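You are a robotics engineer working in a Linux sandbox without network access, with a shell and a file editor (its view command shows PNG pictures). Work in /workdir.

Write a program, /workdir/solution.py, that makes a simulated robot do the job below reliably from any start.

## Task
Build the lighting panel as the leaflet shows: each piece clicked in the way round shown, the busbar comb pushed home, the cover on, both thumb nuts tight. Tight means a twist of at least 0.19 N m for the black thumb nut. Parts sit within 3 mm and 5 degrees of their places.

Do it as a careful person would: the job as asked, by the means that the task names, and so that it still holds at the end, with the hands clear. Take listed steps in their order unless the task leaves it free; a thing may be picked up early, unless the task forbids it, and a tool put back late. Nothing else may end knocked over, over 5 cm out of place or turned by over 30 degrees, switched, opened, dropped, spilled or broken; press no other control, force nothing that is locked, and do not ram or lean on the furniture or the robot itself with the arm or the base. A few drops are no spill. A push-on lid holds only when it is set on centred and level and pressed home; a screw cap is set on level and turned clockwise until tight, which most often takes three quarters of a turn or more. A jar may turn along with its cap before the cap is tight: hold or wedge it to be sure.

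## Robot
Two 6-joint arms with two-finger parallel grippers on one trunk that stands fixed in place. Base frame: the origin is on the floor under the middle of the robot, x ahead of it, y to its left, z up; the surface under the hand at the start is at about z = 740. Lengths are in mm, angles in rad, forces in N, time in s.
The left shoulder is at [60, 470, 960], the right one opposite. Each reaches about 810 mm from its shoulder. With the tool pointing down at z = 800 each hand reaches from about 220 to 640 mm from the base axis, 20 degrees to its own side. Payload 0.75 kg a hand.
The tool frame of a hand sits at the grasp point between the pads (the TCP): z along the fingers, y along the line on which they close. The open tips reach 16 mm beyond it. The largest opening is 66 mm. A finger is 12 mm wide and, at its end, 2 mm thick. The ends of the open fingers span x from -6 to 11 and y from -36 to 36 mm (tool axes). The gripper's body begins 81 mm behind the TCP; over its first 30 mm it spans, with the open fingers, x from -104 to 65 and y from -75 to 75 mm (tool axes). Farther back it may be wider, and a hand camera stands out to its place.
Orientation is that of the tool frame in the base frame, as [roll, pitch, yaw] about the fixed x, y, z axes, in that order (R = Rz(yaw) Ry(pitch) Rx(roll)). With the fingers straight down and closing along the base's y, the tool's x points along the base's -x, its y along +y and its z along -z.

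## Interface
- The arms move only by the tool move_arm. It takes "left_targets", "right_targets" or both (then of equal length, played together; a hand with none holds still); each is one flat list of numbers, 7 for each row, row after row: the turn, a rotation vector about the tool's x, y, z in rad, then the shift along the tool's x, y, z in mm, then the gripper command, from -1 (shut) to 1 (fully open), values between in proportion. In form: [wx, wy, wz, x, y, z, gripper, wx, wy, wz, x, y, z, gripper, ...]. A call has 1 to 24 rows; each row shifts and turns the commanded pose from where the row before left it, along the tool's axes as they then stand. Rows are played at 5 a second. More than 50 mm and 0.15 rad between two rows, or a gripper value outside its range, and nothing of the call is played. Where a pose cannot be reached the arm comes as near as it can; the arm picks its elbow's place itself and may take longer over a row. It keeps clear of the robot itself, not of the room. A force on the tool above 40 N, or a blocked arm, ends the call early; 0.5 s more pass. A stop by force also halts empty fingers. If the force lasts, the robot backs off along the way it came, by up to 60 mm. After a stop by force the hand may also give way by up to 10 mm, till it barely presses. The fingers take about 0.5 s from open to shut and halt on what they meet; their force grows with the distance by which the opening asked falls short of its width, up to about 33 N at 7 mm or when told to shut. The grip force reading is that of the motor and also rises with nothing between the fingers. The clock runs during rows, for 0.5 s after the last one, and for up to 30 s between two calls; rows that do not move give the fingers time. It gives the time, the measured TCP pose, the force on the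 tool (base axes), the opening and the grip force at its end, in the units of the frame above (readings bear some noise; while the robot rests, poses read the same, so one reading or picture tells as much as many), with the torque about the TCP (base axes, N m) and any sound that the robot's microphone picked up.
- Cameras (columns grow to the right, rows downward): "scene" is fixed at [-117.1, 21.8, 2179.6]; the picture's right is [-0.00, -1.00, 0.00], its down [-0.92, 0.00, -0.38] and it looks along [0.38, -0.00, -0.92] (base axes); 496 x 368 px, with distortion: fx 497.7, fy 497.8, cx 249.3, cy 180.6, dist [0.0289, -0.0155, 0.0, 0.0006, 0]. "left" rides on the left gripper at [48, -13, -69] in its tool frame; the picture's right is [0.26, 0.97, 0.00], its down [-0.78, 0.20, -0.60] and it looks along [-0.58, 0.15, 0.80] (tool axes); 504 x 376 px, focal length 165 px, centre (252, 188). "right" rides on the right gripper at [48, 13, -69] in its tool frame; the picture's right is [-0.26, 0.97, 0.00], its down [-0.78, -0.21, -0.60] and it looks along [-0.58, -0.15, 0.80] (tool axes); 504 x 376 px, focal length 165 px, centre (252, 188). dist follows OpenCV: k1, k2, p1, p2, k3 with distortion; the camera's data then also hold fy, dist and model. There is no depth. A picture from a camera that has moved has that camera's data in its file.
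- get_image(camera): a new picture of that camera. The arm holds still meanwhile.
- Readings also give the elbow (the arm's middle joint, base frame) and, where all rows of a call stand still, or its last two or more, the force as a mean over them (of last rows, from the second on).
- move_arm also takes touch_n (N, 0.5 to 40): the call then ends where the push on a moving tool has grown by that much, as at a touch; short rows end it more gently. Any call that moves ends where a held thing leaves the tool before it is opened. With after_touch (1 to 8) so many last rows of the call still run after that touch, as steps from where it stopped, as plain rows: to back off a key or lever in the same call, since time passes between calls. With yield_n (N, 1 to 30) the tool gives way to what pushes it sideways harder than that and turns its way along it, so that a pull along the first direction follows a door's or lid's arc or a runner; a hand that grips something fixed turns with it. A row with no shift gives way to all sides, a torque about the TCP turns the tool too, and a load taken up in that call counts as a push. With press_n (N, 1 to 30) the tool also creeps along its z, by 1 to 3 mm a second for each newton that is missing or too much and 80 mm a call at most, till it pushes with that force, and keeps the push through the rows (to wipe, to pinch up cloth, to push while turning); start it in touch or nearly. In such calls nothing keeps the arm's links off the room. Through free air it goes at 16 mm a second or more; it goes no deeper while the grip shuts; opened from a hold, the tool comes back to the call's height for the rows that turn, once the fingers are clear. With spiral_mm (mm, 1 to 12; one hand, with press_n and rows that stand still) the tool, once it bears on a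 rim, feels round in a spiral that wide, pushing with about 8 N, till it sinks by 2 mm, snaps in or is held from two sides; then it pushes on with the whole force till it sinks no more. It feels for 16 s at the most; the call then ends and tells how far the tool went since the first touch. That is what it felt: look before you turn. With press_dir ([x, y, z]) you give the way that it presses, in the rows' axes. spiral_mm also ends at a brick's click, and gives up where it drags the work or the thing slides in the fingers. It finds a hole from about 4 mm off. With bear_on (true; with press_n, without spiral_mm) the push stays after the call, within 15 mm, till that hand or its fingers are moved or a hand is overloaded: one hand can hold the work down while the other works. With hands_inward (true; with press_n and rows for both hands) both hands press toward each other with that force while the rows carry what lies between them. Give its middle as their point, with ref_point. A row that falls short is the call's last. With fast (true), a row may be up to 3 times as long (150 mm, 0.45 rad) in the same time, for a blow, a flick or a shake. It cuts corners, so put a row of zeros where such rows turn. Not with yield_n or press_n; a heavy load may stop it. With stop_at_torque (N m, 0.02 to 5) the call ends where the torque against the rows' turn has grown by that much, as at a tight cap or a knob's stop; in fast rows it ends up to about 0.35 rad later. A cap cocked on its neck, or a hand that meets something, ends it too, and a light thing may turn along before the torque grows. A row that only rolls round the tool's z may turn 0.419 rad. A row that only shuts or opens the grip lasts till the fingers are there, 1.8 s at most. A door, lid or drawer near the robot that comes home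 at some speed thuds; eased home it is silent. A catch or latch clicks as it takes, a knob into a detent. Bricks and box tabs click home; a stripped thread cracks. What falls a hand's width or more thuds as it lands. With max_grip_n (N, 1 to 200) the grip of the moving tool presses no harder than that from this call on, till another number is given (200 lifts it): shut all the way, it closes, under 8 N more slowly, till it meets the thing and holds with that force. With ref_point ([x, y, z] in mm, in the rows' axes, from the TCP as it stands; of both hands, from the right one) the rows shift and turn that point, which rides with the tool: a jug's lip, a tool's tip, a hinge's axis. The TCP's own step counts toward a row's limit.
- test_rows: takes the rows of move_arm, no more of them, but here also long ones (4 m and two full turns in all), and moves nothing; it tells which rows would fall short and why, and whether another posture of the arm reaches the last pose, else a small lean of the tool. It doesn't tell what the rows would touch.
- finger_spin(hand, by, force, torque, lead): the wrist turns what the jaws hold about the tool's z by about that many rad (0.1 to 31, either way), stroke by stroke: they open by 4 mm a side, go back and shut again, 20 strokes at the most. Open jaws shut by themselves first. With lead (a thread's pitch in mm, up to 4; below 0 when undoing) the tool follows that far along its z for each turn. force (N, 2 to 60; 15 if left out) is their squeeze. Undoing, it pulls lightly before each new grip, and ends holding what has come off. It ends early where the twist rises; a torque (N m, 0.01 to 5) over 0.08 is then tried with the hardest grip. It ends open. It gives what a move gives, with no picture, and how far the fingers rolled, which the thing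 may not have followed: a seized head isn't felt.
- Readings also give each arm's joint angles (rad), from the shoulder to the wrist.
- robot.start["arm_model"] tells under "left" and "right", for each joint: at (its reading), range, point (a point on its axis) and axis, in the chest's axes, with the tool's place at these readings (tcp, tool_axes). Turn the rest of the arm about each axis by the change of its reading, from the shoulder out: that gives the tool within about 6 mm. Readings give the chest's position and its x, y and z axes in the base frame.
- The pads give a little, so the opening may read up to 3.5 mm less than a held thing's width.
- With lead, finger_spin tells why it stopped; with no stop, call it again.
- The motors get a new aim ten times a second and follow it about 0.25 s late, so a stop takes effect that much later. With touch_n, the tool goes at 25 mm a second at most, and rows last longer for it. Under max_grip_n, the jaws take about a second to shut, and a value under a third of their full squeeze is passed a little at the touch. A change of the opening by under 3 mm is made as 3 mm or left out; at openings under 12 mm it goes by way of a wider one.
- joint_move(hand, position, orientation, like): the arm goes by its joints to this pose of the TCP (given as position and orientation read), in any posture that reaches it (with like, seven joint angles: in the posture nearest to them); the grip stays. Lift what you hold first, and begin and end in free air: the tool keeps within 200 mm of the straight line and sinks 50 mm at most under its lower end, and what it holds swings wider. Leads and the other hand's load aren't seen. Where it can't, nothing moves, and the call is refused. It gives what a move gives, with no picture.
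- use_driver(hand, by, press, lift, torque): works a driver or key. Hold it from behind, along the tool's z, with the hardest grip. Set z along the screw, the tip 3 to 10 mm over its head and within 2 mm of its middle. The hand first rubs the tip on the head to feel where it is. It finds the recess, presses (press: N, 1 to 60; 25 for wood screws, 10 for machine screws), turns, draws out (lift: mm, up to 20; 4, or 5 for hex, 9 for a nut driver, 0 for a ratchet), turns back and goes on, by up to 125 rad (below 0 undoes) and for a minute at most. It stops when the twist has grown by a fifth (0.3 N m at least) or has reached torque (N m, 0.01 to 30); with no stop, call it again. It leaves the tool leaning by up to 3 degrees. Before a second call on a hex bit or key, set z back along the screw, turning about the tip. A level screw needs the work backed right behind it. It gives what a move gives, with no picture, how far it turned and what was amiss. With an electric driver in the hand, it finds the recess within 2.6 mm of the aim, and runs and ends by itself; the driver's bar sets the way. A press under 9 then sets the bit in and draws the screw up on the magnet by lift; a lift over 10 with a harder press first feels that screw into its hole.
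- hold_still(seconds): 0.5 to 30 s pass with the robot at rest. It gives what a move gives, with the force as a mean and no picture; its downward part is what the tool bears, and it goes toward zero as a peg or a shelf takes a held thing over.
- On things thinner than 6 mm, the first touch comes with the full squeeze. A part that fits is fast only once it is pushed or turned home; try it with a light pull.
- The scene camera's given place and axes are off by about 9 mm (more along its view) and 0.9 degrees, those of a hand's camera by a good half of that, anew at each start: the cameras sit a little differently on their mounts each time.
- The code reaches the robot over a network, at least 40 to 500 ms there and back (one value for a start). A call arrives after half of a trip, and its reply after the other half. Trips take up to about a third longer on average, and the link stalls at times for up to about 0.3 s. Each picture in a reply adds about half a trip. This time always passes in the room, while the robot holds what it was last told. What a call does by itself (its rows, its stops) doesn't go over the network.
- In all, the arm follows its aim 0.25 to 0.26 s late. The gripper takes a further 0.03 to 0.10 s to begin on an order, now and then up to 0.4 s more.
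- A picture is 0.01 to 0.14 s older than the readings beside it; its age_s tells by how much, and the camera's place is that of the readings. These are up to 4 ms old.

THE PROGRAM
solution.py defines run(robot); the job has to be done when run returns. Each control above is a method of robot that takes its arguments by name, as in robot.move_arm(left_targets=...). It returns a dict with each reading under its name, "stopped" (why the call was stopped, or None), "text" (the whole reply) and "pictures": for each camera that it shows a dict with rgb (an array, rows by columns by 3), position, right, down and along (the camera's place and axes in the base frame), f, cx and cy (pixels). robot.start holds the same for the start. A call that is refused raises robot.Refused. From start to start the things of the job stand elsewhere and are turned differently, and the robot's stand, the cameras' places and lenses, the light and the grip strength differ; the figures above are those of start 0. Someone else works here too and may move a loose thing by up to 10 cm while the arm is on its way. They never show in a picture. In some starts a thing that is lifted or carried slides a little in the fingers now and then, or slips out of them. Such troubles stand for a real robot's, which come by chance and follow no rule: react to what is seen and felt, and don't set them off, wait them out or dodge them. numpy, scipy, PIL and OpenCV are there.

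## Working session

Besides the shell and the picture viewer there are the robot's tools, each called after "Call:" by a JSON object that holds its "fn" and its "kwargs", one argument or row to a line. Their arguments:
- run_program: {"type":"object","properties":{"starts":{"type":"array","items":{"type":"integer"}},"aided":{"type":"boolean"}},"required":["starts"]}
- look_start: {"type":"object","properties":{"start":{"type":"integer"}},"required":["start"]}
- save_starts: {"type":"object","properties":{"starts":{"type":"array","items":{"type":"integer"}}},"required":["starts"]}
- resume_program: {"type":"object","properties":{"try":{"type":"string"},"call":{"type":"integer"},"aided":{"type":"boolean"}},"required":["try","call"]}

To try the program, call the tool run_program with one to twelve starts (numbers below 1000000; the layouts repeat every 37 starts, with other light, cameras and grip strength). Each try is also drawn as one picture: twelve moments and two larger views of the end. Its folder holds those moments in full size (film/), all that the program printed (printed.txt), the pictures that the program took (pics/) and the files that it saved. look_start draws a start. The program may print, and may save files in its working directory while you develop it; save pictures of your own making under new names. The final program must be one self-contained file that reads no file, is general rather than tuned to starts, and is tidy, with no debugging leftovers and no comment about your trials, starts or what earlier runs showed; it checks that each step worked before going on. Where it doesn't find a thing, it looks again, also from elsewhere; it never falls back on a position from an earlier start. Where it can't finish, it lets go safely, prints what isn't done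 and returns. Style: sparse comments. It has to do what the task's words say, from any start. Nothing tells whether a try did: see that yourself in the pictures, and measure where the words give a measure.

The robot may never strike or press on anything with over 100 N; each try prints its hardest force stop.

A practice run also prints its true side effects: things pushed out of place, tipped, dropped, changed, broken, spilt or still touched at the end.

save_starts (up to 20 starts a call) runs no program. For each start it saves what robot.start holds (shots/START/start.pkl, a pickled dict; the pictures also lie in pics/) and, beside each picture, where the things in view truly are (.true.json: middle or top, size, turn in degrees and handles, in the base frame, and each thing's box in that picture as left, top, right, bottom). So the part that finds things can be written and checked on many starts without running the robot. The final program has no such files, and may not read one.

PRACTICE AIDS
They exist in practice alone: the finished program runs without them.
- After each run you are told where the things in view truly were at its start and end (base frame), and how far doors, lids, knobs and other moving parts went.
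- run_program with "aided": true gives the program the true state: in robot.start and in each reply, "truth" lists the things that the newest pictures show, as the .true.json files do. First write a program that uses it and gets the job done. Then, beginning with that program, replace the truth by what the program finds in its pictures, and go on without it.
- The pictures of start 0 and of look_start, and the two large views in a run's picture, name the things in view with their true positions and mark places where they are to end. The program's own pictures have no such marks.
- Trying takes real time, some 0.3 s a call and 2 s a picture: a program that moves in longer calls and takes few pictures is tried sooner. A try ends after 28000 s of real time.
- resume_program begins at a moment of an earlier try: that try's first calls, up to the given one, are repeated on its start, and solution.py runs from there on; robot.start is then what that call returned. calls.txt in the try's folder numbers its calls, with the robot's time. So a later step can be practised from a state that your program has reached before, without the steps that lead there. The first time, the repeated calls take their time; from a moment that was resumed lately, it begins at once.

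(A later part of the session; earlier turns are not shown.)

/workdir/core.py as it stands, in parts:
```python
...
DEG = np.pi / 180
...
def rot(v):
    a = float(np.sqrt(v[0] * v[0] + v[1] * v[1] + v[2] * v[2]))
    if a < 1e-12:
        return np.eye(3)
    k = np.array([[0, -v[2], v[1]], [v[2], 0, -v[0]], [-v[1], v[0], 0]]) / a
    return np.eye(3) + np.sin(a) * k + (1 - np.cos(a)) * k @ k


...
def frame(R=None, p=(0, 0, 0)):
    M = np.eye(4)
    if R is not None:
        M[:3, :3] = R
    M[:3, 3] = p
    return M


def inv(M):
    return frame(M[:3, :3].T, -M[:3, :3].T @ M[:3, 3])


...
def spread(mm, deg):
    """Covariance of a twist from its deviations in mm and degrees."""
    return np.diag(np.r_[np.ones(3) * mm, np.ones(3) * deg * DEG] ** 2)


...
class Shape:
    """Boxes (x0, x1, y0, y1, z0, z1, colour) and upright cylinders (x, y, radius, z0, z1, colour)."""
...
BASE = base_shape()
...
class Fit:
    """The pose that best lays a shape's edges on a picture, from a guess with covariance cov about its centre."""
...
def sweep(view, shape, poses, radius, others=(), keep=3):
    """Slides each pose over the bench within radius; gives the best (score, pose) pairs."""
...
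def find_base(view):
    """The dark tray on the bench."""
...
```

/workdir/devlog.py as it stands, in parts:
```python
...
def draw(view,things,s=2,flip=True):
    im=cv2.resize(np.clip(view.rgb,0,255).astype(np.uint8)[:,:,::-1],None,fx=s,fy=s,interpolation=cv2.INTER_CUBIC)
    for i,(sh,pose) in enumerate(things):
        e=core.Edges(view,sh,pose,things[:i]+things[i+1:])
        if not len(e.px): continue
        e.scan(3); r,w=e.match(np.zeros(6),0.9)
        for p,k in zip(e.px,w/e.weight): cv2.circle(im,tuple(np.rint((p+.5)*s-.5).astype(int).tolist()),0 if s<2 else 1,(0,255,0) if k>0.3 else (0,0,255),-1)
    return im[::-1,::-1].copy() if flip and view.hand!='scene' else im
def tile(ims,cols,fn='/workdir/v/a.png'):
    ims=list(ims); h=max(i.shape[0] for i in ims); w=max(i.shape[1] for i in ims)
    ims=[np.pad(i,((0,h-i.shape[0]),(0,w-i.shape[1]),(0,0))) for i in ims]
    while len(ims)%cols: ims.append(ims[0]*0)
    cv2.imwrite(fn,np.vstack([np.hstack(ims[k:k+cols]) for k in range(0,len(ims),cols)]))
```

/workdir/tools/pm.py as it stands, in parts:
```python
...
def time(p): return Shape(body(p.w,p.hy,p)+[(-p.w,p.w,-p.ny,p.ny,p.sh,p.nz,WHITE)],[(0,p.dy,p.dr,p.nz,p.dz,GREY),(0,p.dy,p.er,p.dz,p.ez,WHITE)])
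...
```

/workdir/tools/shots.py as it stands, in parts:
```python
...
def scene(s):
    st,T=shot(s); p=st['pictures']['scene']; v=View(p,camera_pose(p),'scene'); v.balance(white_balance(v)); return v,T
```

```bash
cd /workdir && cat src/70_bench.py src/80_plan.py src/90_job.py
```

```text
# ---------------------------------------------------------------- what is on the bench

class Trouble(Exception):
    """A step did not work out."""


class Thing:
    def __init__(self, kind, pose):
        self.kind, self.shape, self.pose = kind, kind.shape, pose

    @property
    def middle(self):
        return apply(self.pose, self.shape.centre)


def back(M, distance):
    return shifted(M, -distance * M[:3, 2])


def spanned(M, pts):
    """Points that ride with each of a stack of poses."""
    return pts @ np.swapaxes(M[..., :3, :3], -1, -2) + M[..., None, :3, 3]


def clearance(pts, berth, things, table=True):
    """For each row of points, the least room left to the things and the bench, up to 20 mm."""
    room = np.minimum(pts[..., 2] - TABLE if table else np.full(pts.shape[:-1], 99.0), 20 + berth)
    lo, hi = pts.min((0, 1)) - 20, pts.max((0, 1)) + 20
    for shape, pose in things:
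        box = apply(pose, shape.bounds[0] + CORNERS * (shape.bounds[1] - shape.bounds[0]))
        if (box.min(0) < hi).all() and (box.max(0) > lo).all():
            local = (pts - pose[:3, 3]) @ pose[:3, :3]
            near = ((local > shape.bounds[0] - 15) & (local < shape.bounds[1] + 15)).all(-1)
            if near.any():
                room[near] = np.minimum(room[near], shape.distance(local[near]))
    return (room - berth).min(-1)


class Bench:
    """The arms, the cameras and all that is known of the things."""

    def __init__(self, robot):
        self.robot = robot
        self.arms = {hand: Arm(robot, hand, self.listen) for hand in HANDS}
        self.mounts = {hand: find_mount([(robot.start['pictures'][hand], arm.width)], usual_mount(arm.side))[0]
                       for hand, arm in self.arms.items()}
        self.gains, self.heard, self.wood = {}, '', None
        self.survey, self.panel, self.loose, self.fixed = None, BASE, [], []

    def listen(self, reply):
        self.heard += reply['text']
        for arm in self.arms.values():
            arm.note(reply)
            if arm.load:
                arm.load.pose = arm.pose @ arm.hold

    def scenery(self, *skip):
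        return [(self.panel, self.survey.base), *self.fixed, *[(t.shape, t.pose) for t in self.loose if t not in skip]]

    def picture(self, name):
        picture = self.robot.get_image(camera=name)['pictures'][name]
        arm = self.arms.get(name)
        view = View(picture, self.survey.camera(name, arm and arm.read) if self.survey else camera_pose(picture), name)
        if arm:
            hide_fingers(view, self.mounts[name], arm.width)
        if self.gains.get(name) is None:
            self.gains[name] = white_balance(view)
        if self.gains[name] is not None:
            view.balance(self.gains[name])
        return view

    def room(self, arm, M, width=None, skip=(), load=True):
        """Room that the hand, and what it holds, has at these poses."""
        things = self.scenery(arm.load, *skip)
        room = clearance(spanned(M, hand_points(arm.width if width is None else width)), BERTH, things)
        if arm.load and load:
            room = np.minimum(room, clearance(spanned(M @ arm.hold, arm.load.kind.skin), 0.0, things))
        return room

    def free_places(self, thing):
        """Spots of bare wood with room for a thing, each with a cost for near neighbours."""
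        grid = np.mgrid[280:661:20, -560:561:20].reshape(2, -1).T.astype(float)
        room = np.full(len(grid), 300.0) if self.wood is None else self.wood(grid) + 15
        for shape, pose in self.scenery(thing):
            box = apply(pose, shape.bounds[0] + CORNERS * (shape.bounds[1] - shape.bounds[0]))
            hull = cv2.convexHull(box[:, :2].astype(np.float32))
            room = np.minimum(room, [-cv2.pointPolygonTest(hull, p, True) for p in grid.tolist()])
        room -= thing.shape.radius
        places = []
        for k in np.argsort(np.linalg.norm(grid - [380, 0], axis=1) - 6 * np.minimum(room, 50)):
            if room[k] > 8 and len(places) < 14 and all(norm(grid[k] - xy) > 75 for xy, _ in places):
                places.append((grid[k], 0.8 * np.exp(-room[k] / 20)))
        return places

    def travel(self, arm, goal):
        """Goes to these joint angles, by a higher way where that is needed."""
        arm.anchor()
        ends = arm.place(np.array([arm.q, goal]))
        least = self.room(arm, ends) - 1
        ways = []
        for rise in (0, 40, 80, 130, 200):
            way = [arm.q, arm.raised(arm.q, rise), arm.raised(goal, rise), goal]
            path = np.vstack([np.linspace(a, b, 2 + int(np.abs(b - a).max() / 0.04)) for a, b in itertools.pairwise(way)])
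            M = arm.place(path)
            need = np.min([np.linalg.norm(M[:, :3, 3] - end[:3, 3], axis=1) * 0.1 + r for end, r in zip(ends, least)], axis=0)
            ways.append(((self.room(arm, M) - np.minimum(need, 12)).min(), way[1:]))
            if ways[-1][0] >= 0:
                break
        spare, way = max(ways, key=lambda w: w[0])
        if spare < -10:
            raise Trouble('no free way for the %s arm' % arm.hand)
        why = arm.follow(way)
        if why:
            raise Trouble('the %s arm was stopped on its way' % arm.hand)

    def park(self, *arms):
        for arm in arms or self.arms.values():
            if np.abs(arm.q - arm.home).max() > 0.05:
                self.travel(arm, arm.home)

    def go_and_look(self, arm, target, distance, rank=0):
        """Takes a picture of a place from a free pose near the one that the arm is in."""
        M = viewpoints(self.mounts[arm.hand], target, distance, attitudes())
        M = M[arm.room(M) > 3]
        q = arm.solve(M)
        cost = np.abs(q - arm.q) @ [1, 1, 1, 0.4, 0.4, 0.3] + 2 * (1 + M[:, 2, 2])
        free = [k for k in np.argsort(cost)[rank * 7:][:60] if self.room(arm, M[k:k + 1])[0] > 15][:1]
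        if not free:
            return None
        self.travel(arm, q[free[0]])
        return self.picture(arm.hand)

    def calibrate(self):
        for arm in self.arms.values():
            arm.anchor()
            arm.follow([arm.home])
        view = self.picture('scene')
        fit = find_base(view)
        self.survey = Survey(self.arms, self.mounts, view.pose, fit.pose)
        self.survey.add('scene', None, view, fit)
        for arm in self.arms.values():
            for k, (distance, rank) in enumerate(((330, 0), (300, 4), (240, 8), (260, 12), (220, 2))):
                view = self.go_and_look(arm, apply(self.survey.base, Z * 10), distance, rank)
                if view:
                    self.sight_base(arm, view, wide=k < 2)
            self.park(arm)

    def sight_base(self, arm, view, wide=False):
        base, cov = self.survey.base, self.survey.doubt(arm.hand, arm.read)
        others = self.scenery()[1:]
        fits = [Fit(view, self.panel, base, cov, others)]
        if wide:
            turned = [twisted(base, np.r_[0, 0, 0, Z * a * DEG], base[:3, 3]) for a in range(-9, 10, 3)]
            fits += [Fit(view, self.panel, guess, cov + spread(4, 1.5), others) for _, guess in sweep(view, self.panel, turned, 45)]
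        fit = max(fits, key=lambda f: f.support)
        if fit.share > 0.3:
            self.survey.add(arm.hand, arm.read, view, fit)
        return fit

    def sight_load(self, arm, view, cov):
        """Measures how the thing sits in the fingers; cov is in the tool's axes."""
        thing, tool = arm.load, arm.pose
        A = carry(tool[:3, 3], thing.middle) @ np.kron(np.eye(2), tool[:3, :3])
        fit = Fit(view, thing.shape, thing.pose, A @ cov @ A.T, self.scenery(thing))
        thing.pose, arm.hold = fit.pose, inv(tool) @ fit.pose
        return fit


# ---------------------------------------------------------------- planning

BALLS = np.array([(3, 2, 11, 6), (2.5, 4, 1, 8), (2, 8, -11, 12), (0, 13, -27, 17), (0, 18, -48, 23), (0, 18, -68, 23)])
PALM_BALLS = np.array([(0, y, -92, 27) for y in (-55, -20, 20, 55)]
                      + [(42, 0, -85, 33), (-40, 0, -122, 34), (-80, 0, -117, 34), (0, 0, -140, 42), (0, 0, -190, 42)])
REGRASP, HANDOVER = 3.0, 3.5


class Grasps:
    """The ways to hold a kind of part: tool poses in its frame, with their widths, openings and costs."""

    def __init__(self, kind):
        rows = []
        for middle, axis, half, penalty in kind.faces:
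            y, (u, v) = np.eye(3)[axis], np.delete(np.eye(3), axis, 0)
            width = 2.0 * half[axis]
            opening = min(66.0, width + 14)
            for a in np.arange(0, 360, 15 if penalty else 10) * DEG:
                z = np.cos(a) * u + np.sin(a) * v
                inside = np.array(half) - 1.8 - 5 * np.abs(np.cross(y, z))
                deepest = min(13.0, *(inside / np.abs(z + 1e-9))[np.abs(z) > 0.3])
                for flip in BOTH:
                    R = np.c_[np.cross(flip * y, z), flip * y, z]
                    depths = np.arange(deepest, min(deepest, 0) - 0.1, -1.0)
                    G = np.array([frame(R, middle + d * z - R @ TIP) for d in depths])
                    pts = spanned(G, hand_points(width + 4))
                    good = np.flatnonzero(clearance(pts, BERTH * 0.6, [(kind.shape, np.eye(4))], False) > 1.2)
                    rows += [(G[k], width, opening, penalty + 0.06 * max(0, 9 - depths[k])) for k in good[:5:4]]
        self.kind = kind
        self.pose, self.width, self.opening, self.cost = (np.array(column) for column in zip(*rows))
        self.hand = np.array([apply(G, hand_points(w)) for G, w in zip(self.pose, self.opening)])
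        self.meetings = None

    def balls(self):
        fingers = [np.array([np.c_[on_finger(BALLS[:, :3], w, s), BALLS[:, 3]] for w in self.opening]) for s in BOTH]
        balls = np.concatenate([*fingers, np.tile(PALM_BALLS, (len(self.pose), 1, 1))], axis=1)
        return spanned(self.pose, balls[..., :3]).astype(np.float32), balls[0, :, 3]

    def meeting(self, left, right, pitch):
        """Poses in the air in which the two hands can hold the part by these grasps."""
        a, b = self.pose[left], self.pose[right]
        across = b[:, :3, 2] - a[:, :3, 2]
        across /= np.linalg.norm(across, axis=1)[:, None]
        ahead = a[:, :3, 2] + b[:, :3, 2] + 1e-3 * a[:, :3, 0]
        ahead -= across * (ahead * across).sum(1)[:, None]
        ahead /= np.linalg.norm(ahead, axis=1)[:, None]
        M = np.tile(np.eye(4), (len(a), 1, 1))
        M[:, :3, :3] = rot(Y * pitch) @ np.stack([ahead, across, np.cross(ahead, across)], axis=1)
        M[:, :3, 3] = np.array([380.0, 0, 950]) - M[:, :3, :3] @ self.kind.shape.centre
        return M

    def handovers(self, arms):
        """Cost and pitch of a handover for each left and right grasp."""
        if self.meetings is None:
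            n = len(self.pose)
            centres, radii = self.balls()
            cost, pitches = np.full((n, n), np.inf), np.zeros((n, n))
            cosine = self.pose[:, :3, 2] @ self.pose[:, :3, 2].T
            for i in range(n):
                j = np.flatnonzero(cosine[i] < 0.3)
                squares = (centres[j] ** 2).sum(2)[..., None] + (centres[i] ** 2).sum(1) - 2 * centres[j] @ centres[i].T
                room = (np.sqrt(np.maximum(squares, 0)) - radii[:, None] - radii).min((1, 2))
                cost[i, j] = np.where(room > 6, np.exp(-room / 15) * 1.5, np.inf)
            left, right = np.nonzero(np.isfinite(cost))
            options = np.array([0.6, 1.1, 1.55])
            ease = np.array([effort(arms['left'], M @ self.pose[left], 0.1) + effort(arms['right'], M @ self.pose[right], 0.1)
                             for M in (self.meeting(left, right, pitch) for pitch in options)])
            cost[left, right] += ease.min(0)
            pitches[left, right] = options[ease.argmin(0)]
            self.meetings = cost, pitches
        return self.meetings


def effort(arm, M, lean=0.6, rise=30):
    """Cost of working at these tool poses; infinite where the arm cannot get there and away."""
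    behind, above = M.copy(), M.copy()
    behind[..., :3, 3] -= 45 * M[..., :3, 2]
    above[..., 2, 3] += rise
    room = arm.room(M)
    fine = (room > 4) & (arm.room(behind) > 0) & (arm.room(above) > 1)
    tilt = np.arccos(np.clip(-M[..., 2, 2], -1, 1))
    return np.where(fine, lean * (tilt / (45 * DEG)) ** 2 + (0.6 + 2 * lean * lean) * np.exp(-np.maximum(room, 0) / 14), np.inf)


class Plan:
    """The cheapest chain of picks, set-downs and handovers that brings a part to its seat."""

    def __init__(self, bench, thing, grasps, seat, avoid=()):
        self.bench, self.thing, self.grasps = bench, thing, grasps
        self.arms = list(bench.arms.values())
        self.things = bench.scenery(thing)
        self.seats = [seat @ turn for turn in thing.kind.turns]
        seated = np.array([[self.seating(arm, seat) for seat in self.seats] for arm in self.arms])
        self.seat_of, self.seated = seated.argmin(1), seated.min(1) + grasps.cost
        self.taking = np.array([self.holding(arm, thing) for arm in self.arms])
        for a, g in avoid:
            self.taking[a, g] += 2.5
        self.spots = self.staged = None

    def tight(self, cost, M, pts):
        """Adds a cost for little room round the hand, where there is a cost."""
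        k = np.flatnonzero(np.isfinite(cost))
        if len(k):
            room = np.minimum(*[clearance(pts(k) - d * M[k, None, :3, 2], BERTH, self.things) for d in (0, 22)])
            cost[k] += np.where(room > 0.9, np.exp(-room / 3), np.inf)
        return cost

    def seating(self, arm, seat):
        g, kind = self.grasps, self.thing.kind
        M = seat @ g.pose
        cost = effort(arm, M, 1.2, kind.rise)
        cost[(g.pose[:, 2, 2] > -np.cos(kind.lean)) | (np.abs(g.pose[:, 1, 1]) < 0.9)] = np.inf
        return self.tight(cost, M, lambda k: spanned(M[k], np.array([hand_points(w + 5) for w in g.width[k]])))

    def holding(self, arm, thing):
        g = self.grasps
        if any(a.load is thing for a in self.arms):
            cost = np.full(len(g.pose), np.inf)
            if arm.load is thing:
                cost[arm.grasp] = 0
            return cost
        M = thing.pose @ g.pose
        return self.tight(effort(arm, M), M, lambda k: apply(thing.pose, g.hand[k]))

    def stage(self):
        """Poses on free wood, with the cost of each grasp there; neighbours are checked when one is chosen."""
        g, kind = self.grasps, self.thing.kind
        spots, costs = [], []
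        places = self.bench.free_places(self.thing)
        for R in kind.stands:
            low = (apply(kind.resting(R, np.zeros(2)), g.hand)[..., 2] - TABLE - BERTH).min(1)
            k = np.flatnonzero(low > 1.2)
            M = np.array([kind.resting(rot(Z * a * DEG) @ R, xy) for xy, _ in places for a in range(0, 360, 30)]).reshape(-1, 4, 4)
            cost = np.full((len(M), 2, len(g.pose)), np.inf)
            for a, arm in enumerate(self.arms):
                cost[:, a, k] = effort(arm, M[:, None] @ g.pose[k]) + np.exp(-low[k] / 3) + np.repeat([c for _, c in places], 12)[:, None]
            spots.append(M)
            costs.append(cost)
        self.spots, self.staged = np.concatenate(spots), np.concatenate(costs)
        self.checked = np.zeros(self.staged.shape[:2], bool)

    def best(self):
        """The moves, each as (what, arm, grasp, pose), or None."""
        cost = self.taking + self.seated
        if cost.min() < REGRASP + 1 + self.taking.min() + self.seated.min() or not self.thing.kind.stands and cost.min() < np.inf:
            a, g = np.unravel_index(cost.argmin(), cost.shape)
            return [('take', self.arms[a], g, None), ('fit', self.arms[a], g, self.seats[self.seat_of[a, g]])]
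        if self.spots is None:
            self.stage()
        while True:
            moves, fresh = self.chain()
            if not fresh:
                return moves
            for s, a in fresh:
                pose = self.spots[s]
                self.checked[s, a] = True
                self.tight(self.staged[s, a], pose @ self.grasps.pose, lambda k: apply(pose, self.grasps.hand[k]))

    def chain(self):
        g = self.grasps
        passing, pitches = g.handovers(self.bench.arms)
        passing = np.array([passing, passing.T])
        levels = [(self.seated, None, None, None)]
        for _ in range(3):
            value = levels[-1][0]
            resting = (self.staged + value).min((1, 2), initial=np.inf)
            down = self.staged + resting[:, None, None]
            over = passing + value[::-1, None]
            options = np.array([value, down.min(0, initial=np.inf) + REGRASP + g.cost, over.min(2) + HANDOVER + g.cost])
            levels.append((options.min(0), options.argmin(0), down, over))
        total = self.taking + levels[-1][0]
        if total.min() == np.inf:
            return None, []
        a, k = np.unravel_index(total.argmin(), total.shape)
        moves, used = [('take', self.arms[a], k, None)], []
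        for (value, *_), (_, choice, down, over) in reversed(list(itertools.pairwise(levels))):
            if choice[a, k] == 1:
                s = down[:, a, k].argmin()
                moves.append(('set', self.arms[a], k, self.spots[s]))
                used.append((s, a))
                a, k = np.unravel_index((self.staged[s] + value).argmin(), value.shape)
                moves.append(('take', self.arms[a], k, None))
                used.append((s, a))
            elif choice[a, k] == 2:
                other = over[a, k].argmin()
                left, right = (other, k) if a else (k, other)
                a, k = 1 - a, other
                moves.append(('pass', self.arms[a], k, g.meeting([left], [right], pitches[left, right])[0]))
        moves.append(('fit', self.arms[a], k, self.seats[self.seat_of[a, k]]))
        return moves, {key for key in used if not self.checked[key]}


# ---------------------------------------------------------------- handling

ON_BENCH = spread((4, 4, 1.2), (0.4, 0.4, 3))


class Fitter:
    """Does the job, step by step."""

    def __init__(self, robot):
        self.bench = Bench(robot)
        self.grasps = {}

    def ways(self, kind):
        if kind not in self.grasps:
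            self.grasps[kind] = Grasps(kind)
        return self.grasps[kind]

    def close_in(self, arm, thing, g, cov):
        """Looks at a thing from behind the grasp, moves in and shuts the fingers on it."""
        bench, ways = self.bench, self.ways(thing.kind)
        G = ways.pose[g]
        view = bench.picture(arm.hand)
        fit = Fit(view, thing.shape, thing.pose, cov, bench.scenery(thing))
        print('  look', round(fit.share, 2), fit.twist[:3], fit.twist[3:] / DEG)
        M = fit.pose @ G
        arm.jaws(ways.opening[g], rest=0)
        arm.line(back(M, 20))
        arm.settle(back(M, 14), TIP, 2.0, 2)
        arm.settle(M, TIP, 1.0, 4)
        hold = inv(arm.pose) @ fit.pose
        hold[1, 3] -= apply(hold, G[:3, 3])[1]
        arm.jaws(0, rest=1)
        print('  width', arm.width, ways.width[g])
        return hold

    def take(self, arm, thing, g):
        bench, ways = self.bench, self.ways(thing.kind)
        arm.jaws(66, rest=0)
        bench.travel(arm, arm.solve(back(thing.pose @ ways.pose[g], 45)))
        arm.hold = self.close_in(arm, thing, g, ON_BENCH)
        arm.load, arm.grasp = thing, g
        arm.line(shifted(arm.pose, Z * 28))
        fit = bench.sight_load(arm, bench.picture(arm.hand), spread((1.5, 1, 1.5), (1, 3, 1.5)))
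        print('  held', round(fit.share, 2), fit.twist[:3], fit.twist[3:] / DEG)
```

```bash
cd /workdir && cat devlog.py solution.py; ls tools; cat tools/shots.py; cat tools/plan1.py; ls shots/0 shots/0/pics; cat shots/0/pics/000_scene.true.json | head -80
```

```text
import pickle, time, traceback, os, numpy as np, cv2
import core
np.set_printoptions(precision=2,suppress=True,linewidth=170)
class Logged:
    def __init__(s,robot):
        s._r=robot; s.start=robot.start; s.Refused=robot.Refused; s.f=open('calls.pkl','wb'); pickle.dump(('start',{},robot.start),s.f); s.n=0; s.last=robot.start
    def __getattr__(s,name):
        if name.startswith('__'): raise AttributeError(name)
        def call(**k):
            r=getattr(s._r,name)(**k); s.n+=1; s.last=r; pickle.dump((name,k,r),s.f); s.f.flush(); return r
        return call
    def __reduce__(s): return (type(None),())
def load(run):
    out=[]
    with open(f'/workdir/runs/{run}/calls.pkl','rb') as f:
        while True:
            try: out.append(pickle.load(f))
            except Exception: return out
KINDS={k.name:k for k,_ in core.STEPS}
class P(pickle.Pickler):
    def persistent_id(s,o):
        if isinstance(o,Logged): return ('robot',)
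        if isinstance(o,core.Kind): return ('kind',o.name)
        if isinstance(o,core.Shape):
            for k in KINDS.values():
                if k.shape is o: return ('shape',k.name)
def save(b,tag=''):
    with open(f'state_{b.robot.n:04d}{tag}.pkl','wb') as f: P(f).dump(b)
def restore(run,n,robot=None):
    import glob
    class U(pickle.Unpickler):
        def persistent_load(s,i): return robot if i[0]=='robot' else KINDS[i[1]] if i[0]=='kind' else KINDS[i[1]].shape
    b=U(open(glob.glob(f'/workdir/runs/{run}/state_{n:04d}*.pkl')[0],'rb')).load()
    if robot is not None: robot.n=n
    return b
def truth(r):
    t=r.get('truth',[]); return t['things'] if isinstance(t,dict) else t
def sounds(r):
    return [l for l in r['text'].split('\n') if not l.startswith(('left','right','chest','time_s','truth'))]
def draw(view,things,s=2,flip=True):
    im=cv2.resize(np.clip(view.rgb,0,255).astype(np.uint8)[:,:,::-1],None,fx=s,fy=s,interpolation=cv2.INTER_CUBIC)
    for i,(sh,pose) in enumerate(things):
        e=core.Edges(view,sh,pose,things[:i]+things[i+1:])
        if not len(e.px): continue
        e.scan(3); r,w=e.match(np.zeros(6),0.9)
        for p,k in zip(e.px,w/e.weight): cv2.circle(im,tuple(np.rint((p+.5)*s-.5).astype(int).tolist()),0 if s<2 else 1,(0,255,0) if k>0.3 else (0,0,255),-1)
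    return im[::-1,::-1].copy() if flip and view.hand!='scene' else im
def tile(ims,cols,fn='/workdir/v/a.png'):
    ims=list(ims); h=max(i.shape[0] for i in ims); w=max(i.shape[1] for i in ims)
    ims=[np.pad(i,((0,h-i.shape[0]),(0,w-i.shape[1]),(0,0))) for i in ims]
    while len(ims)%cols: ims.append(ims[0]*0)
    cv2.imwrite(fn,np.vstack([np.hstack(ims[k:k+cols]) for k in range(0,len(ims),cols)]))
import sys; sys.path.insert(0,'/workdir')
from core import *
from devlog import *
def run(robot):
    robot=Logged(robot); b=restore('020_start0',39,robot); b.wood=None; S=b.survey
    arm=b.arms['right']; seat=S.base@frame(p=(45,0,5.1))
    b.travel(arm,arm.solve(seat@frame(p=(0,0,60))@inv(arm.hold)))
    def jm(q):
        M=arm.commanded(q); like=np.array([q[0],q[1],0,q[2],q[3],q[4],q[5]])*[-arm.side,1,1,1,-arm.side,1,-arm.side]
        b.listen(robot.joint_move(hand=arm.hand,position=M[:3,3].tolist(),like=like.tolist(),orientation=Rotation.from_matrix(M[:3,:3]).as_euler('xyz').tolist())); arm.aim=M
    arm.learnt*=0
    q=arm.read+arm.lead(arm.read,np.zeros(6))
    for k in [1,1,1,1,1,0,0,-1,-1,-1,-1,-1,-1,-1,0,1,1,1,1,1]:
        q=q+k*0.3*DEG*np.array([1,1,-1,1,1,1]); t0=robot.last.get('time_s',0); p=arm.read; jm(q); t=robot.last['time_s']-t0; p1=arm.read; arm.play([arm.aim],rest=2)
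        print(k,'%.1f'%t,(q-arm.read-arm.lead(arm.read,np.zeros(6)))/DEG,((arm.read-p)/DEG)[:3],((arm.read-p1)/DEG)[:3])
aims.py
base0.py
bases.py
crop.py
ctl.py
fing0.py
fing1.py
fit2.py
fit3.py
fit4.py
fitbase.py
fitparts.py
lag.py
lag2.py
lag3.py
lead.py
mont.py
plan1.py
plot.py
pm.py
resid.py
shots.py
stiff.py
stiff2.py
t1.py
t2.py
up.py
import sys,json,glob; sys.path.insert(0,'/workdir'); sys.path.insert(0,'/workdir/tools')
from core import *; from devlog import *
def shot(s):
    st=pickle.load(open(f'/workdir/shots/{s}/start.pkl','rb')); d=json.load(open(glob.glob(f'/workdir/shots/{s}/pics/*scene.true.json')[0]))
    return st,(d['things'] if isinstance(d,dict) else d)
def scene(s):
    st,T=shot(s); p=st['pictures']['scene']; v=View(p,camera_pose(p),'scene'); v.balance(white_balance(v)); return v,T
import sys; sys.path.insert(0,'/workdir')
from core import *; from devlog import *
import glob
b=restore('014_start0',int(glob.glob('/workdir/runs/014_start0/state_*')[0][-8:-4])); b.wood=None
for k,R,xy,yaw in[(MAIN,ON_SIDE[0],(504,-431),16),(TRIP,ON_SIDE[1],(407,-116),0),(TIMER,ON_SIDE[1],(634,-293),100),(BLANK,ON_SIDE[1],(320,-61),40),(STOP,ON_SIDE[0],(636,-68),0),(NEUTRAL,ON_END[0],(574,322),-150),(EARTH,ON_END[0],(698,419),-154)]:
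    b.loose.append(Thing(k,k.resting(rot(Z*yaw*DEG)@R,np.array(xy))))
GR={}
for kind,at in STEPS:
    t0=time.time(); g=GR.setdefault(kind,None) or Grasps(kind); GR[kind]=g; t1=time.time()
    th=[t for t in b.loose if t.kind is kind][0]
    p=Plan(b,th,g,b.survey.base@frame(p=at)); t2=time.time(); m=p.best(); t3=time.time()
    def desc(x):
        w,a,k,P=x; P=th.pose if P is None else P; M=P@g.pose[k]
        return f'{w} {a.hand[0]} ax{np.abs(g.pose[k][:3,1]).argmax()} z{g.pose[k][:3,2].round(1)}'+(f' tilt{np.arccos(-M[2,2])/DEG:.0f}' if x[3] is not None or x is m[0] else '')+(f' at{P[:2,3].round()}' if w=='set' else '')
    print(kind.name,len(g.pose),f'{t1-t0:.1f} {t2-t1:.1f} {t3-t2:.1f}',p.taking.min(1),p.seated.min(1),'\n    ',m and ' | '.join(map(desc,m)))
    b.loose.remove(th); b.panel=b.panel.plus(kind.shape,at)
shots/0:
pics
start.pkl

shots/0/pics:
000_left.json
000_left.png
000_left.true.json
000_right.json
000_right.png
000_right.true.json
000_scene.json
000_scene.png
000_scene.true.json
{"time_s": 0.0, "things": [{"name": "busbar comb", "centre": [332.0, 77.0, 748.0], "size": [107.0, 26.0, 17.0], "yaw": 89.0, "tilt": 0, "foot_top_z": [740.0, 757.0], "box": [214, 221, 251, 231]}, {"name": "white panel cover", "centre": [408.0, 410.0, 766.0], "size": [286.0, 196.0, 52.0], "yaw": -91.0, "tilt": 0, "foot_top_z": [740.0, 792.0], "box": [70, 169, 171, 236]}, {"name": "blue neutral bar", "centre": [574.0, 322.0, 748.0], "size": [90.0, 16.0, 26.0], "yaw": -150.0, "tilt": 90, "foot_top_z": [740.0, 756.0], "box": [147, 140, 166, 166]}, {"name": "green earth bar", "centre": [698.0, 419.0, 748.0], "size": [90.0, 16.0, 26.0], "yaw": -154.0, "tilt": 90, "foot_top_z": [740.0, 756.0], "box": [121, 106, 138, 132]}, {"name": "red main switch", "centre": [504.0, -431.0, 758.0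], "size": [36.0, 82.0, 77.0], "yaw": 16.0, "tilt": 90, "foot_top_z": [740.0, 776.0], "box": [386, 159, 418, 185]}, {"name": "black earth leakage trip", "centre": [407.0, -116.0, 758.0], "size": [36.0, 82.0, 77.0], "yaw": -13.0, "tilt": 90, "foot_top_z": [740.0, 776.0], "box": [282, 190, 312, 217]}, {"name": "green breaker", "centre": [367.0, -265.0, 778.0], "size": [18.0, 82.0, 77.0], "yaw": -91.0, "tilt": 0, "foot_top_z": [740.0, 817.0], "box": [343, 198, 354, 229]}, {"name": "green breaker", "centre": [597.0, -148.0, 778.0], "size": [18.0, 82.0, 77.0], "yaw": -80.0, "tilt": 0, "foot_top_z": [740.0, 817.0], "box": [299, 130, 311, 159]}, {"name": "yellow breaker", "centre": [398.0, -327.0, 778.0], "size": [18.0, 82.0, 77.0], "yaw": -68.0, "tilt": 0, "foot_top_z": [740.0, 817.0], "box": [358, 190, 379, 220]}, {"name": "blue breaker", "centre": [334.0, -210.0, 778.0], "size": [18.0, 82.0, 77.0], "yaw": -81.0, "tilt": 0, "foot_top_z": [740.0, 817.0], "box": [323, 209, 337, 240]}, {"name": "blue breaker", "centre": [521.0, -268.0, 778.0], "size": [18.0, 82.0, 77.0], "yaw": -107.0, "tilt": 0, "foot_top_z": [740.0, 817.0]}, {"name": "grey time switch", "centre": [634.0, -293.0, 758.0], "size": [36.0, 82.0, 73.0], "yaw": -170.0, "tilt": 90, "foot_top_z": [740.0, 776.0], "box": [334, 120, 364, 146]}, {"name": "white blanking piece", "centre": [320.0, -61.0, 749.0], "size": [18.0, 64.0, 68.0], "yaw": -166.0, "tilt": 90, "foot_top_z": [740.0, 758.0], "box": [266, 216, 291, 244]}, {"name": "black end stop", "centre": [636.0, -68.0, 745.0], "size": [10.0, 52.0, 36.0], "yaw": -52.0, "tilt": 90, "foot_top_z": [740.0, 750.0], "box": [270, 128, 288, 146]}, {"name": "black thumb nut", "centre": [766.0, -360.0, 748.0], "size": [26.0, 26.0, 17.0], "yaw": 75.0, "tilt": 0, "foot_top_z": [740.0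, 757.0], "box": [362, 96, 371, 105]}, {"name": "black thumb nut", "centre": [555.0, -335.0, 748.0], "size": [26.0, 26.0, 17.0], "yaw": 175.0, "tilt": 0, "foot_top_z": [740.0, 757.0], "box": [362, 154, 370, 162]}]}
```

```bash
cd /workdir && cat tools/up.py && python tools/up.py shots/0/pics/000_scene.png v/a.png 3 && ls runs runs/010_start0 runs/010_start0/pics | head -90
```

```text
import sys,cv2
# up.py in out scale [x0 y0 x1 y1] [rot180]
a=sys.argv
im=cv2.imread(a[1]); s=float(a[3])
if len(a)>=8:
    x0,y0,x1,y1=map(int,a[4:8]); im=im[y0:y1,x0:x1]
if a[-1]=='r': im=im[::-1,::-1]
cv2.imwrite(a[2],cv2.resize(im,None,fx=s,fy=s,interpolation=cv2.INTER_CUBIC))
runs:
002_start1
004_start0
005_start0
006_start0
006_start1
006_start2
006_start3
007_start0
007_start3
008_start0
009_start0
010_start0
010_start29
011_start29
012_start0
013_start0
013_start1
013_start2
014_start0
015_start0
016_start0
017_start0
018_start0
019_start0
020_start0
021_start0

runs/010_start0:
calls.pkl
calls.txt
film
film.png
pics
printed.txt
solution.py
tour.pkl

runs/010_start0/pics:
000_left.json
000_left.png
000_right.json
000_right.png
000_scene.json
000_scene.png
006_scene.json
006_scene.png
014_left.json
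014_left.png
022_left.json
022_left.png
032_left.json
032_left.png
040_left.json
040_left.png
050_left.json
050_left.png
059_left.json
059_left.png
068_left.json
068_left.png
076_left.json
076_left.png
086_left.json
086_left.png
094_left.json
094_left.png
103_left.json
103_left.png
112_left.json
112_left.png
120_left.json
120_left.png
128_left.json
128_left.png
136_left.json
136_left.png
144_left.json
144_left.png
152_left.json
152_left.png
160_left.json
160_left.png
168_left.json
168_left.png
177_left.json
177_left.png
185_left.json
185_left.png
194_left.json
```

View /workdir/v/a.png

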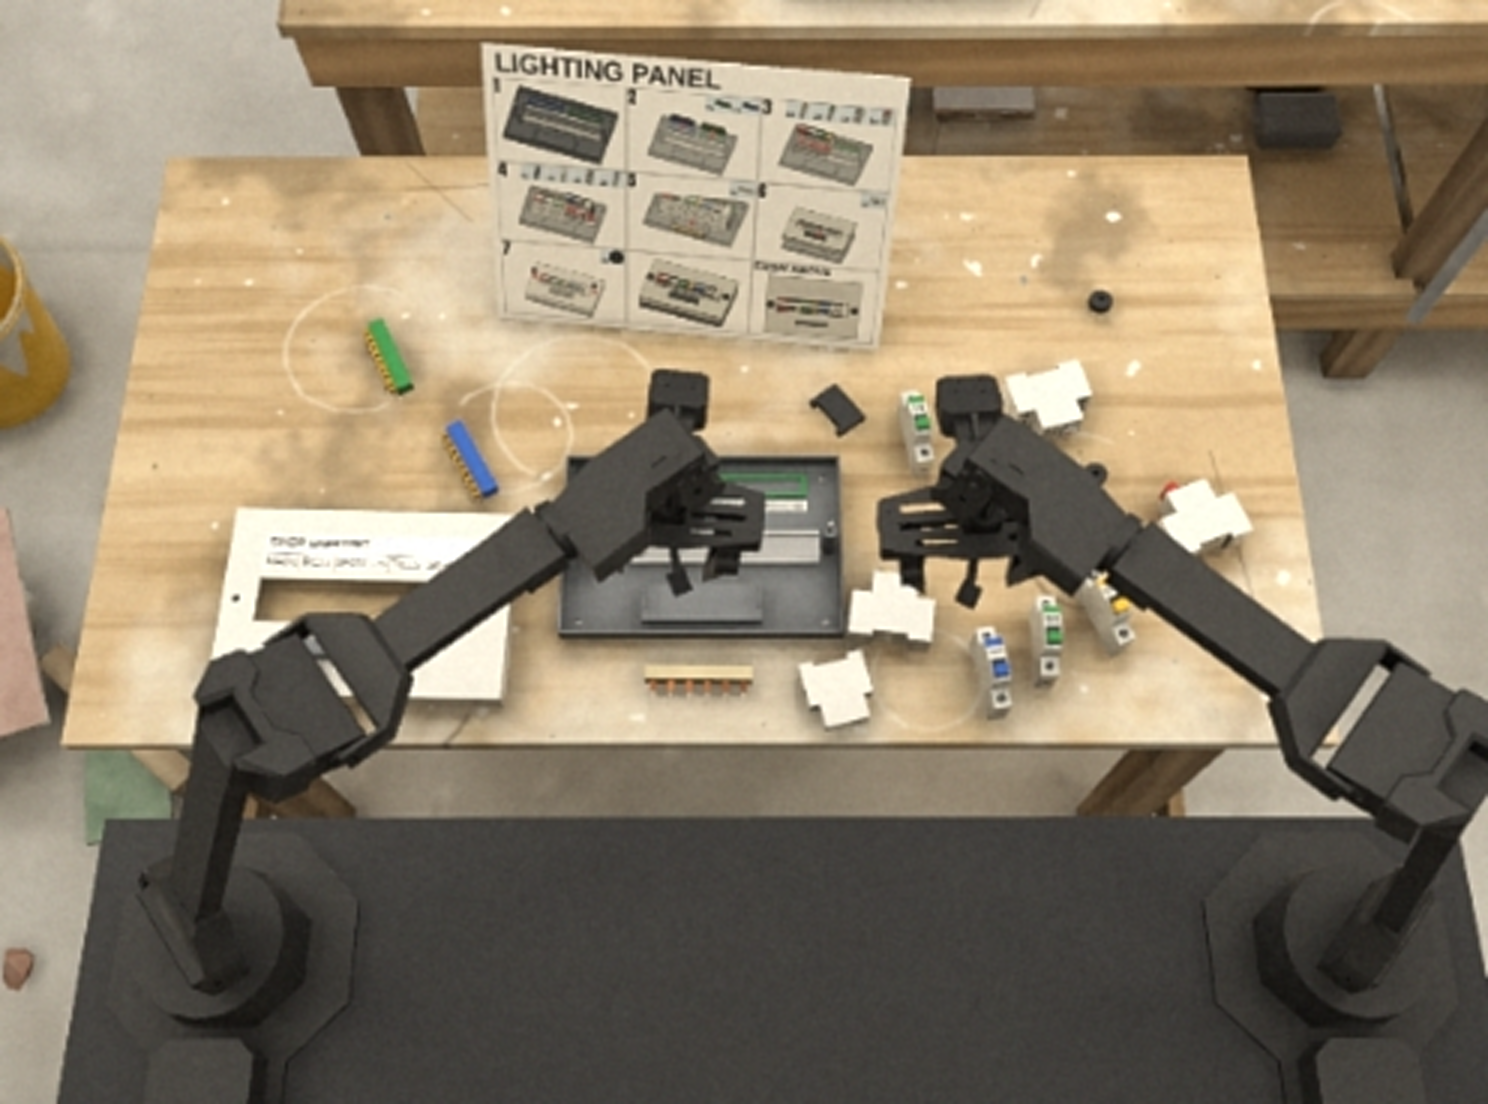

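```bash
cd /workdir && cat > tools/leaf.py <<'EOF'
from shots import *
LEAF=Shape([(-212,212,0,4,0,300,(190,186,178))])
ims=[]
for s in range(37):
    v,T=scene(s); t0=time.time()
    f=find_base(v); B=f.pose
    g=sweep(v,LEAF,[B@frame(rot(Z*a*DEG)@rot(X*-0.5),(0,300,0)) for a in range(-16,17,4)],150,keep=4)
    F=max((Fit(v,LEAF,p,spread((12,12,3),(2,2,3))) for _,p in g),key=lambda f:f.support)
    L=inv(B)@F.pose
    print(s,round(f.share,2),[round(x,2) for x,_ in g],round(F.share,2),L[:3,3],Rotation.from_matrix(L[:3,:3]).as_euler('xyz')/DEG,'%.1f'%(time.time()-t0))
    ims.append(draw(v,[(LEAF,F.pose),(BASE,B)],1)[:260,60:440])
tile(ims[:20],5)
EOF
cd tools && python leaf.py
```

```text
0 0.39 [0.15, 0.12, 0.12, 0.12] 0.09 [-31.15 247.99  -2.61] [-26.66  -1.42 -12.09] 0.3
1 0.4 [0.15, 0.15, 0.13, 0.11] 0.08 [ 33.12 243.26   0.09] [-28.53  -0.57  -7.75] 0.2
2 0.37 [0.14, 0.13, 0.12, 0.11] 0.12 [ 56.91 261.94   0.32] [-28.68   1.94   1.16] 0.2
3 0.4 [0.13, 0.13, 0.12, 0.11] 0.15 [ 57.76 263.78  -1.83] [-28.41  -1.2   -0.97] 0.2
4 0.2 [0.15, 0.14, 0.12, 0.11] 0.1 [ 72.42 244.91   2.9 ] [-30.     3.62   8.7 ] 0.3
5 0.48 [0.16, 0.15, 0.14, 0.12] 0.07 [-23.74 227.54   0.15] [-28.75   0.94   1.05] 0.2
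6 0.36 [0.16, 0.13, 0.13, 0.13] 0.14 [-54.55 254.97  -2.02] [-27.44   3.55   1.02] 0.2
7 0.33 [0.15, 0.13, 0.13, 0.12] 0.07 [-54.48 251.59   1.26] [-29.54   0.96  -7.44] 0.3
8 0.4 [0.14, 0.13, 0.11, 0.1] 0.07 [ 32.01 244.98   0.35] [-28.75   0.76   5.2 ] 0.2
9 0.38 [0.14, 0.14, 0.14, 0.13] 0.12 [ 22.42 280.51  -0.33] [-28.48  -1.66  -8.42] 0.2
10 0.41 [0.17, 0.17, 0.15, 0.13] 0.06 [-73.05 232.78  -3.17] [-27.96   0.68   5.92] 0.2
11 0.49 [0.11, 0.11, 0.11, 0.1] 0.11 [112.24 417.85   2.32] [-29.13   0.08  -0.17] 0.2
12 0.43 [0.1, 0.08, 0.08, 0.07] 0.06 [ 48.85 239.64  -1.54] [-28.52  -0.21  -3.51] 0.2
13 0.18 [0.17, 0.13, 0.11, 0.11] 0.06 [-75.15 227.81  -1.87] [-28.26  -0.2    1.56] 0.3
14 0.33 [0.15, 0.13, 0.12, 0.09] 0.07 [ -6.18 211.66   0.44] [-29.05   2.12   1.04] 0.3
15 0.28 [0.11, 0.11, 0.09, 0.09] 0.1 [-42.54 251.97  -1.09] [-28.38   0.69   1.4 ] 0.2
16 0.45 [0.18, 0.14, 0.12, 0.12] 0.13 [-35.71 252.14   2.06] [-29.94   0.2    3.77] 0.2
17 0.23 [0.12, 0.11, 0.11, 0.11] 0.12 [118.46 413.55   1.04] [-29.5    0.98   1.18] 0.2
18 0.46 [0.11, 0.11, 0.11, 0.11] 0.12 [ 25.33 271.81   1.96] [-29.66   0.52   0.5 ] 0.2
19 0.28 [0.15, 0.13, 0.13, 0.12] 0.05 [-16.93 245.76  -0.52] [-28.99   2.43   9.82] 0.3
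20 0.32 [0.19, 0.17, 0.17, 0.17] 0.06 [-91.16 152.14   0.87] [-29.27   1.54  -9.02] 0.2
21 0.3 [0.09, 0.09, 0.09, 0.09] 0.16 [ -3.87 256.88  -1.45] [-28.5    1.58   5.1 ] 0.2
22 0.35 [0.12, 0.1, 0.1, 0.08] 0.05 [-36.33 234.73  -0.91] [-28.68   0.09   0.65] 0.3
23 0.33 [0.11, 0.11, 0.11, 0.1] 0.08 [-15.8  242.54  -1.98] [-27.33  -1.56  -8.21] 0.2
24 0.46 [0.16, 0.15, 0.14, 0.14] 0.1 [ 64.79 228.02   4.15] [-31.56  -3.26  -1.68] 0.2
25 0.46 [0.15, 0.14, 0.13, 0.13] 0.13 [109.49 422.18   3.01] [-29.25   0.71   2.02] 0.2
26 0.29 [0.15, 0.11, 0.11, 0.11] 0.15 [ 10.32 234.51  -0.75] [-28.55   1.61   2.37] 0.2
27 0.35 [0.13, 0.13, 0.1, 0.1] 0.06 [-79.23 240.72  -1.18] [-28.04  -1.51 -13.4 ] 0.3
28 0.32 [0.22, 0.21, 0.17, 0.17] 0.28 [ 32.69 260.51  -2.41] [-28.01  -0.48  -0.64] 0.2
29 0.41 [0.15, 0.14, 0.13, 0.11] 0.19 [-12.65 257.56   9.55] [-34.55  -0.13   0.49] 0.2
30 0.44 [0.18, 0.16, 0.15, 0.14] 0.19 [148.6  255.96  -0.52] [-28.91   0.03   0.01] 0.2
31 0.35 [0.11, 0.1, 0.09, 0.09] 0.07 [ 47.25 229.21  -2.57] [-28.13   0.5    2.34] 0.2
32 0.36 [0.16, 0.15, 0.14, 0.14] 0.08 [ -6.02 237.05   0.65] [-28.22   0.22  -3.51] 0.3
33 0.28 [0.15, 0.15, 0.15, 0.14] 0.13 [142.21 400.38   3.88] [-29.36  -1.64  -3.02] 0.2
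34 0.3 [0.13, 0.13, 0.12, 0.12] 0.15 [119.35 411.26   4.06] [-29.3    0.83   1.81] 0.2
35 0.36 [0.14, 0.14, 0.13, 0.13] 0.16 [118.81 414.22   1.41] [-29.44   0.87   1.81] 0.2
36 0.33 [0.18, 0.17, 0.16, 0.15] 0.13 [ 41.22 248.23   0.97] [-28.98   0.06  -1.87] 0.2
```

View /workdir/v/a.png

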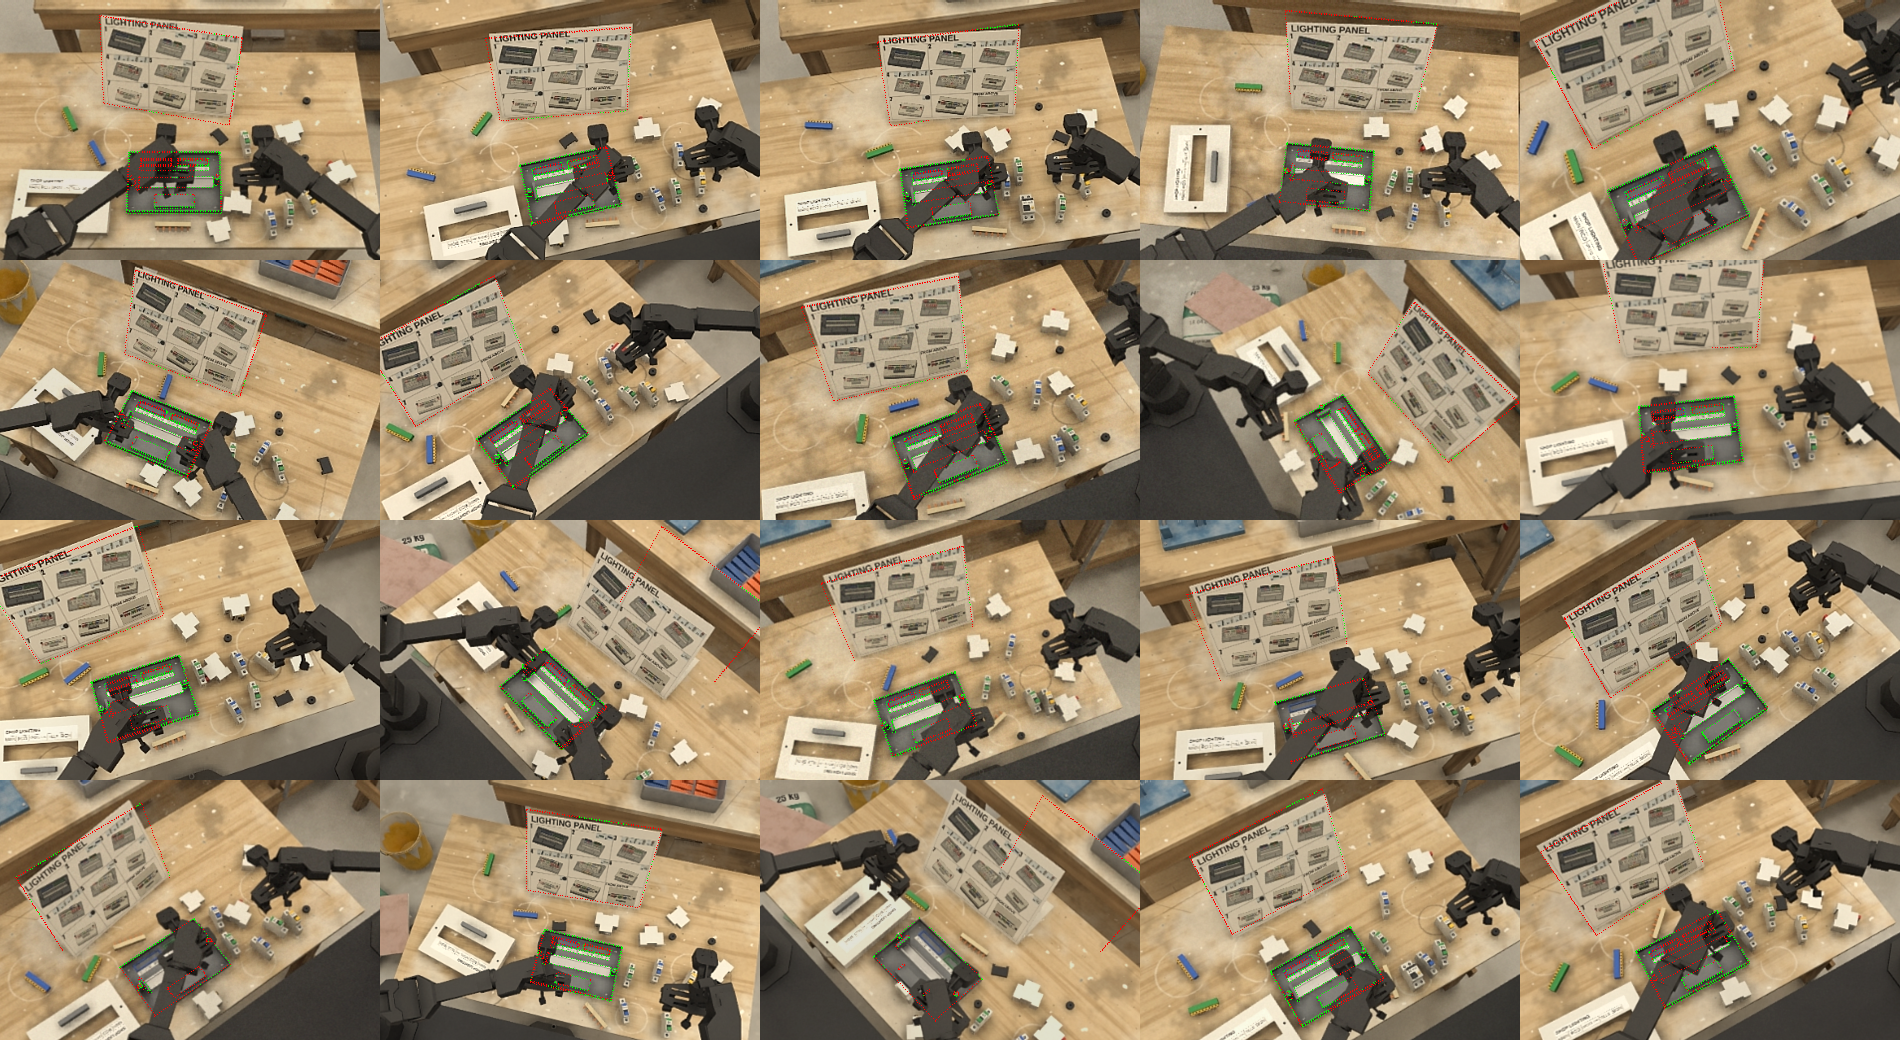

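```bash
cd /workdir && cat > tools/feat.py <<'EOF'
from shots import *
ims=[]
for s in (0,4,8,11,17,32):
    v,T=scene(s)
    l=np.log(cv2.GaussianBlur(v.rgb,(0,0),0.5)+12)
    w=l[...,0]-l[...,2]; g=l[...,1]-(0.6*l[...,0]+0.4*l[...,2]); L=l.mean(2)
    print(s,np.median(w[150:220,200:400]),np.median(g[150:220,200:400]),np.percentile(v.raw[150:220,200:400],[50,99],axis=(0,1)))
    to=lambda a,lo,hi: cv2.applyColorMap(np.uint8(np.clip((a-lo)/(hi-lo),0,1)*255),cv2.COLORMAP_TURBO)
    ims+=[np.clip(v.rgb,0,255).astype(np.uint8)[:300,:,::-1],to(w,0,0.8)[:300],to(g,-0.15,0.15)[:300]]
tile(ims,3)
EOF
cd tools && python feat.py
```

```text
0 0.1739974 0.01467824 [[114. 109.  91.]
 [255. 254. 237.]]
4 0.29865456 0.016857624 [[138.   125.   103.5 ]
 [213.   198.   183.01]]
8 0.2537217 0.016322136 [[165. 144. 113.]
 [224. 217. 200.]]
11 0.2910776 0.013754845 [[167. 146. 113.]
 [221. 214. 199.]]
17 0.41093183 0.017110825 [[221. 187. 144.]
 [255. 255. 242.]]
32 0.11604905 0.003569603 [[ 62.  58.  53.]
 [229. 214. 191.]]
```

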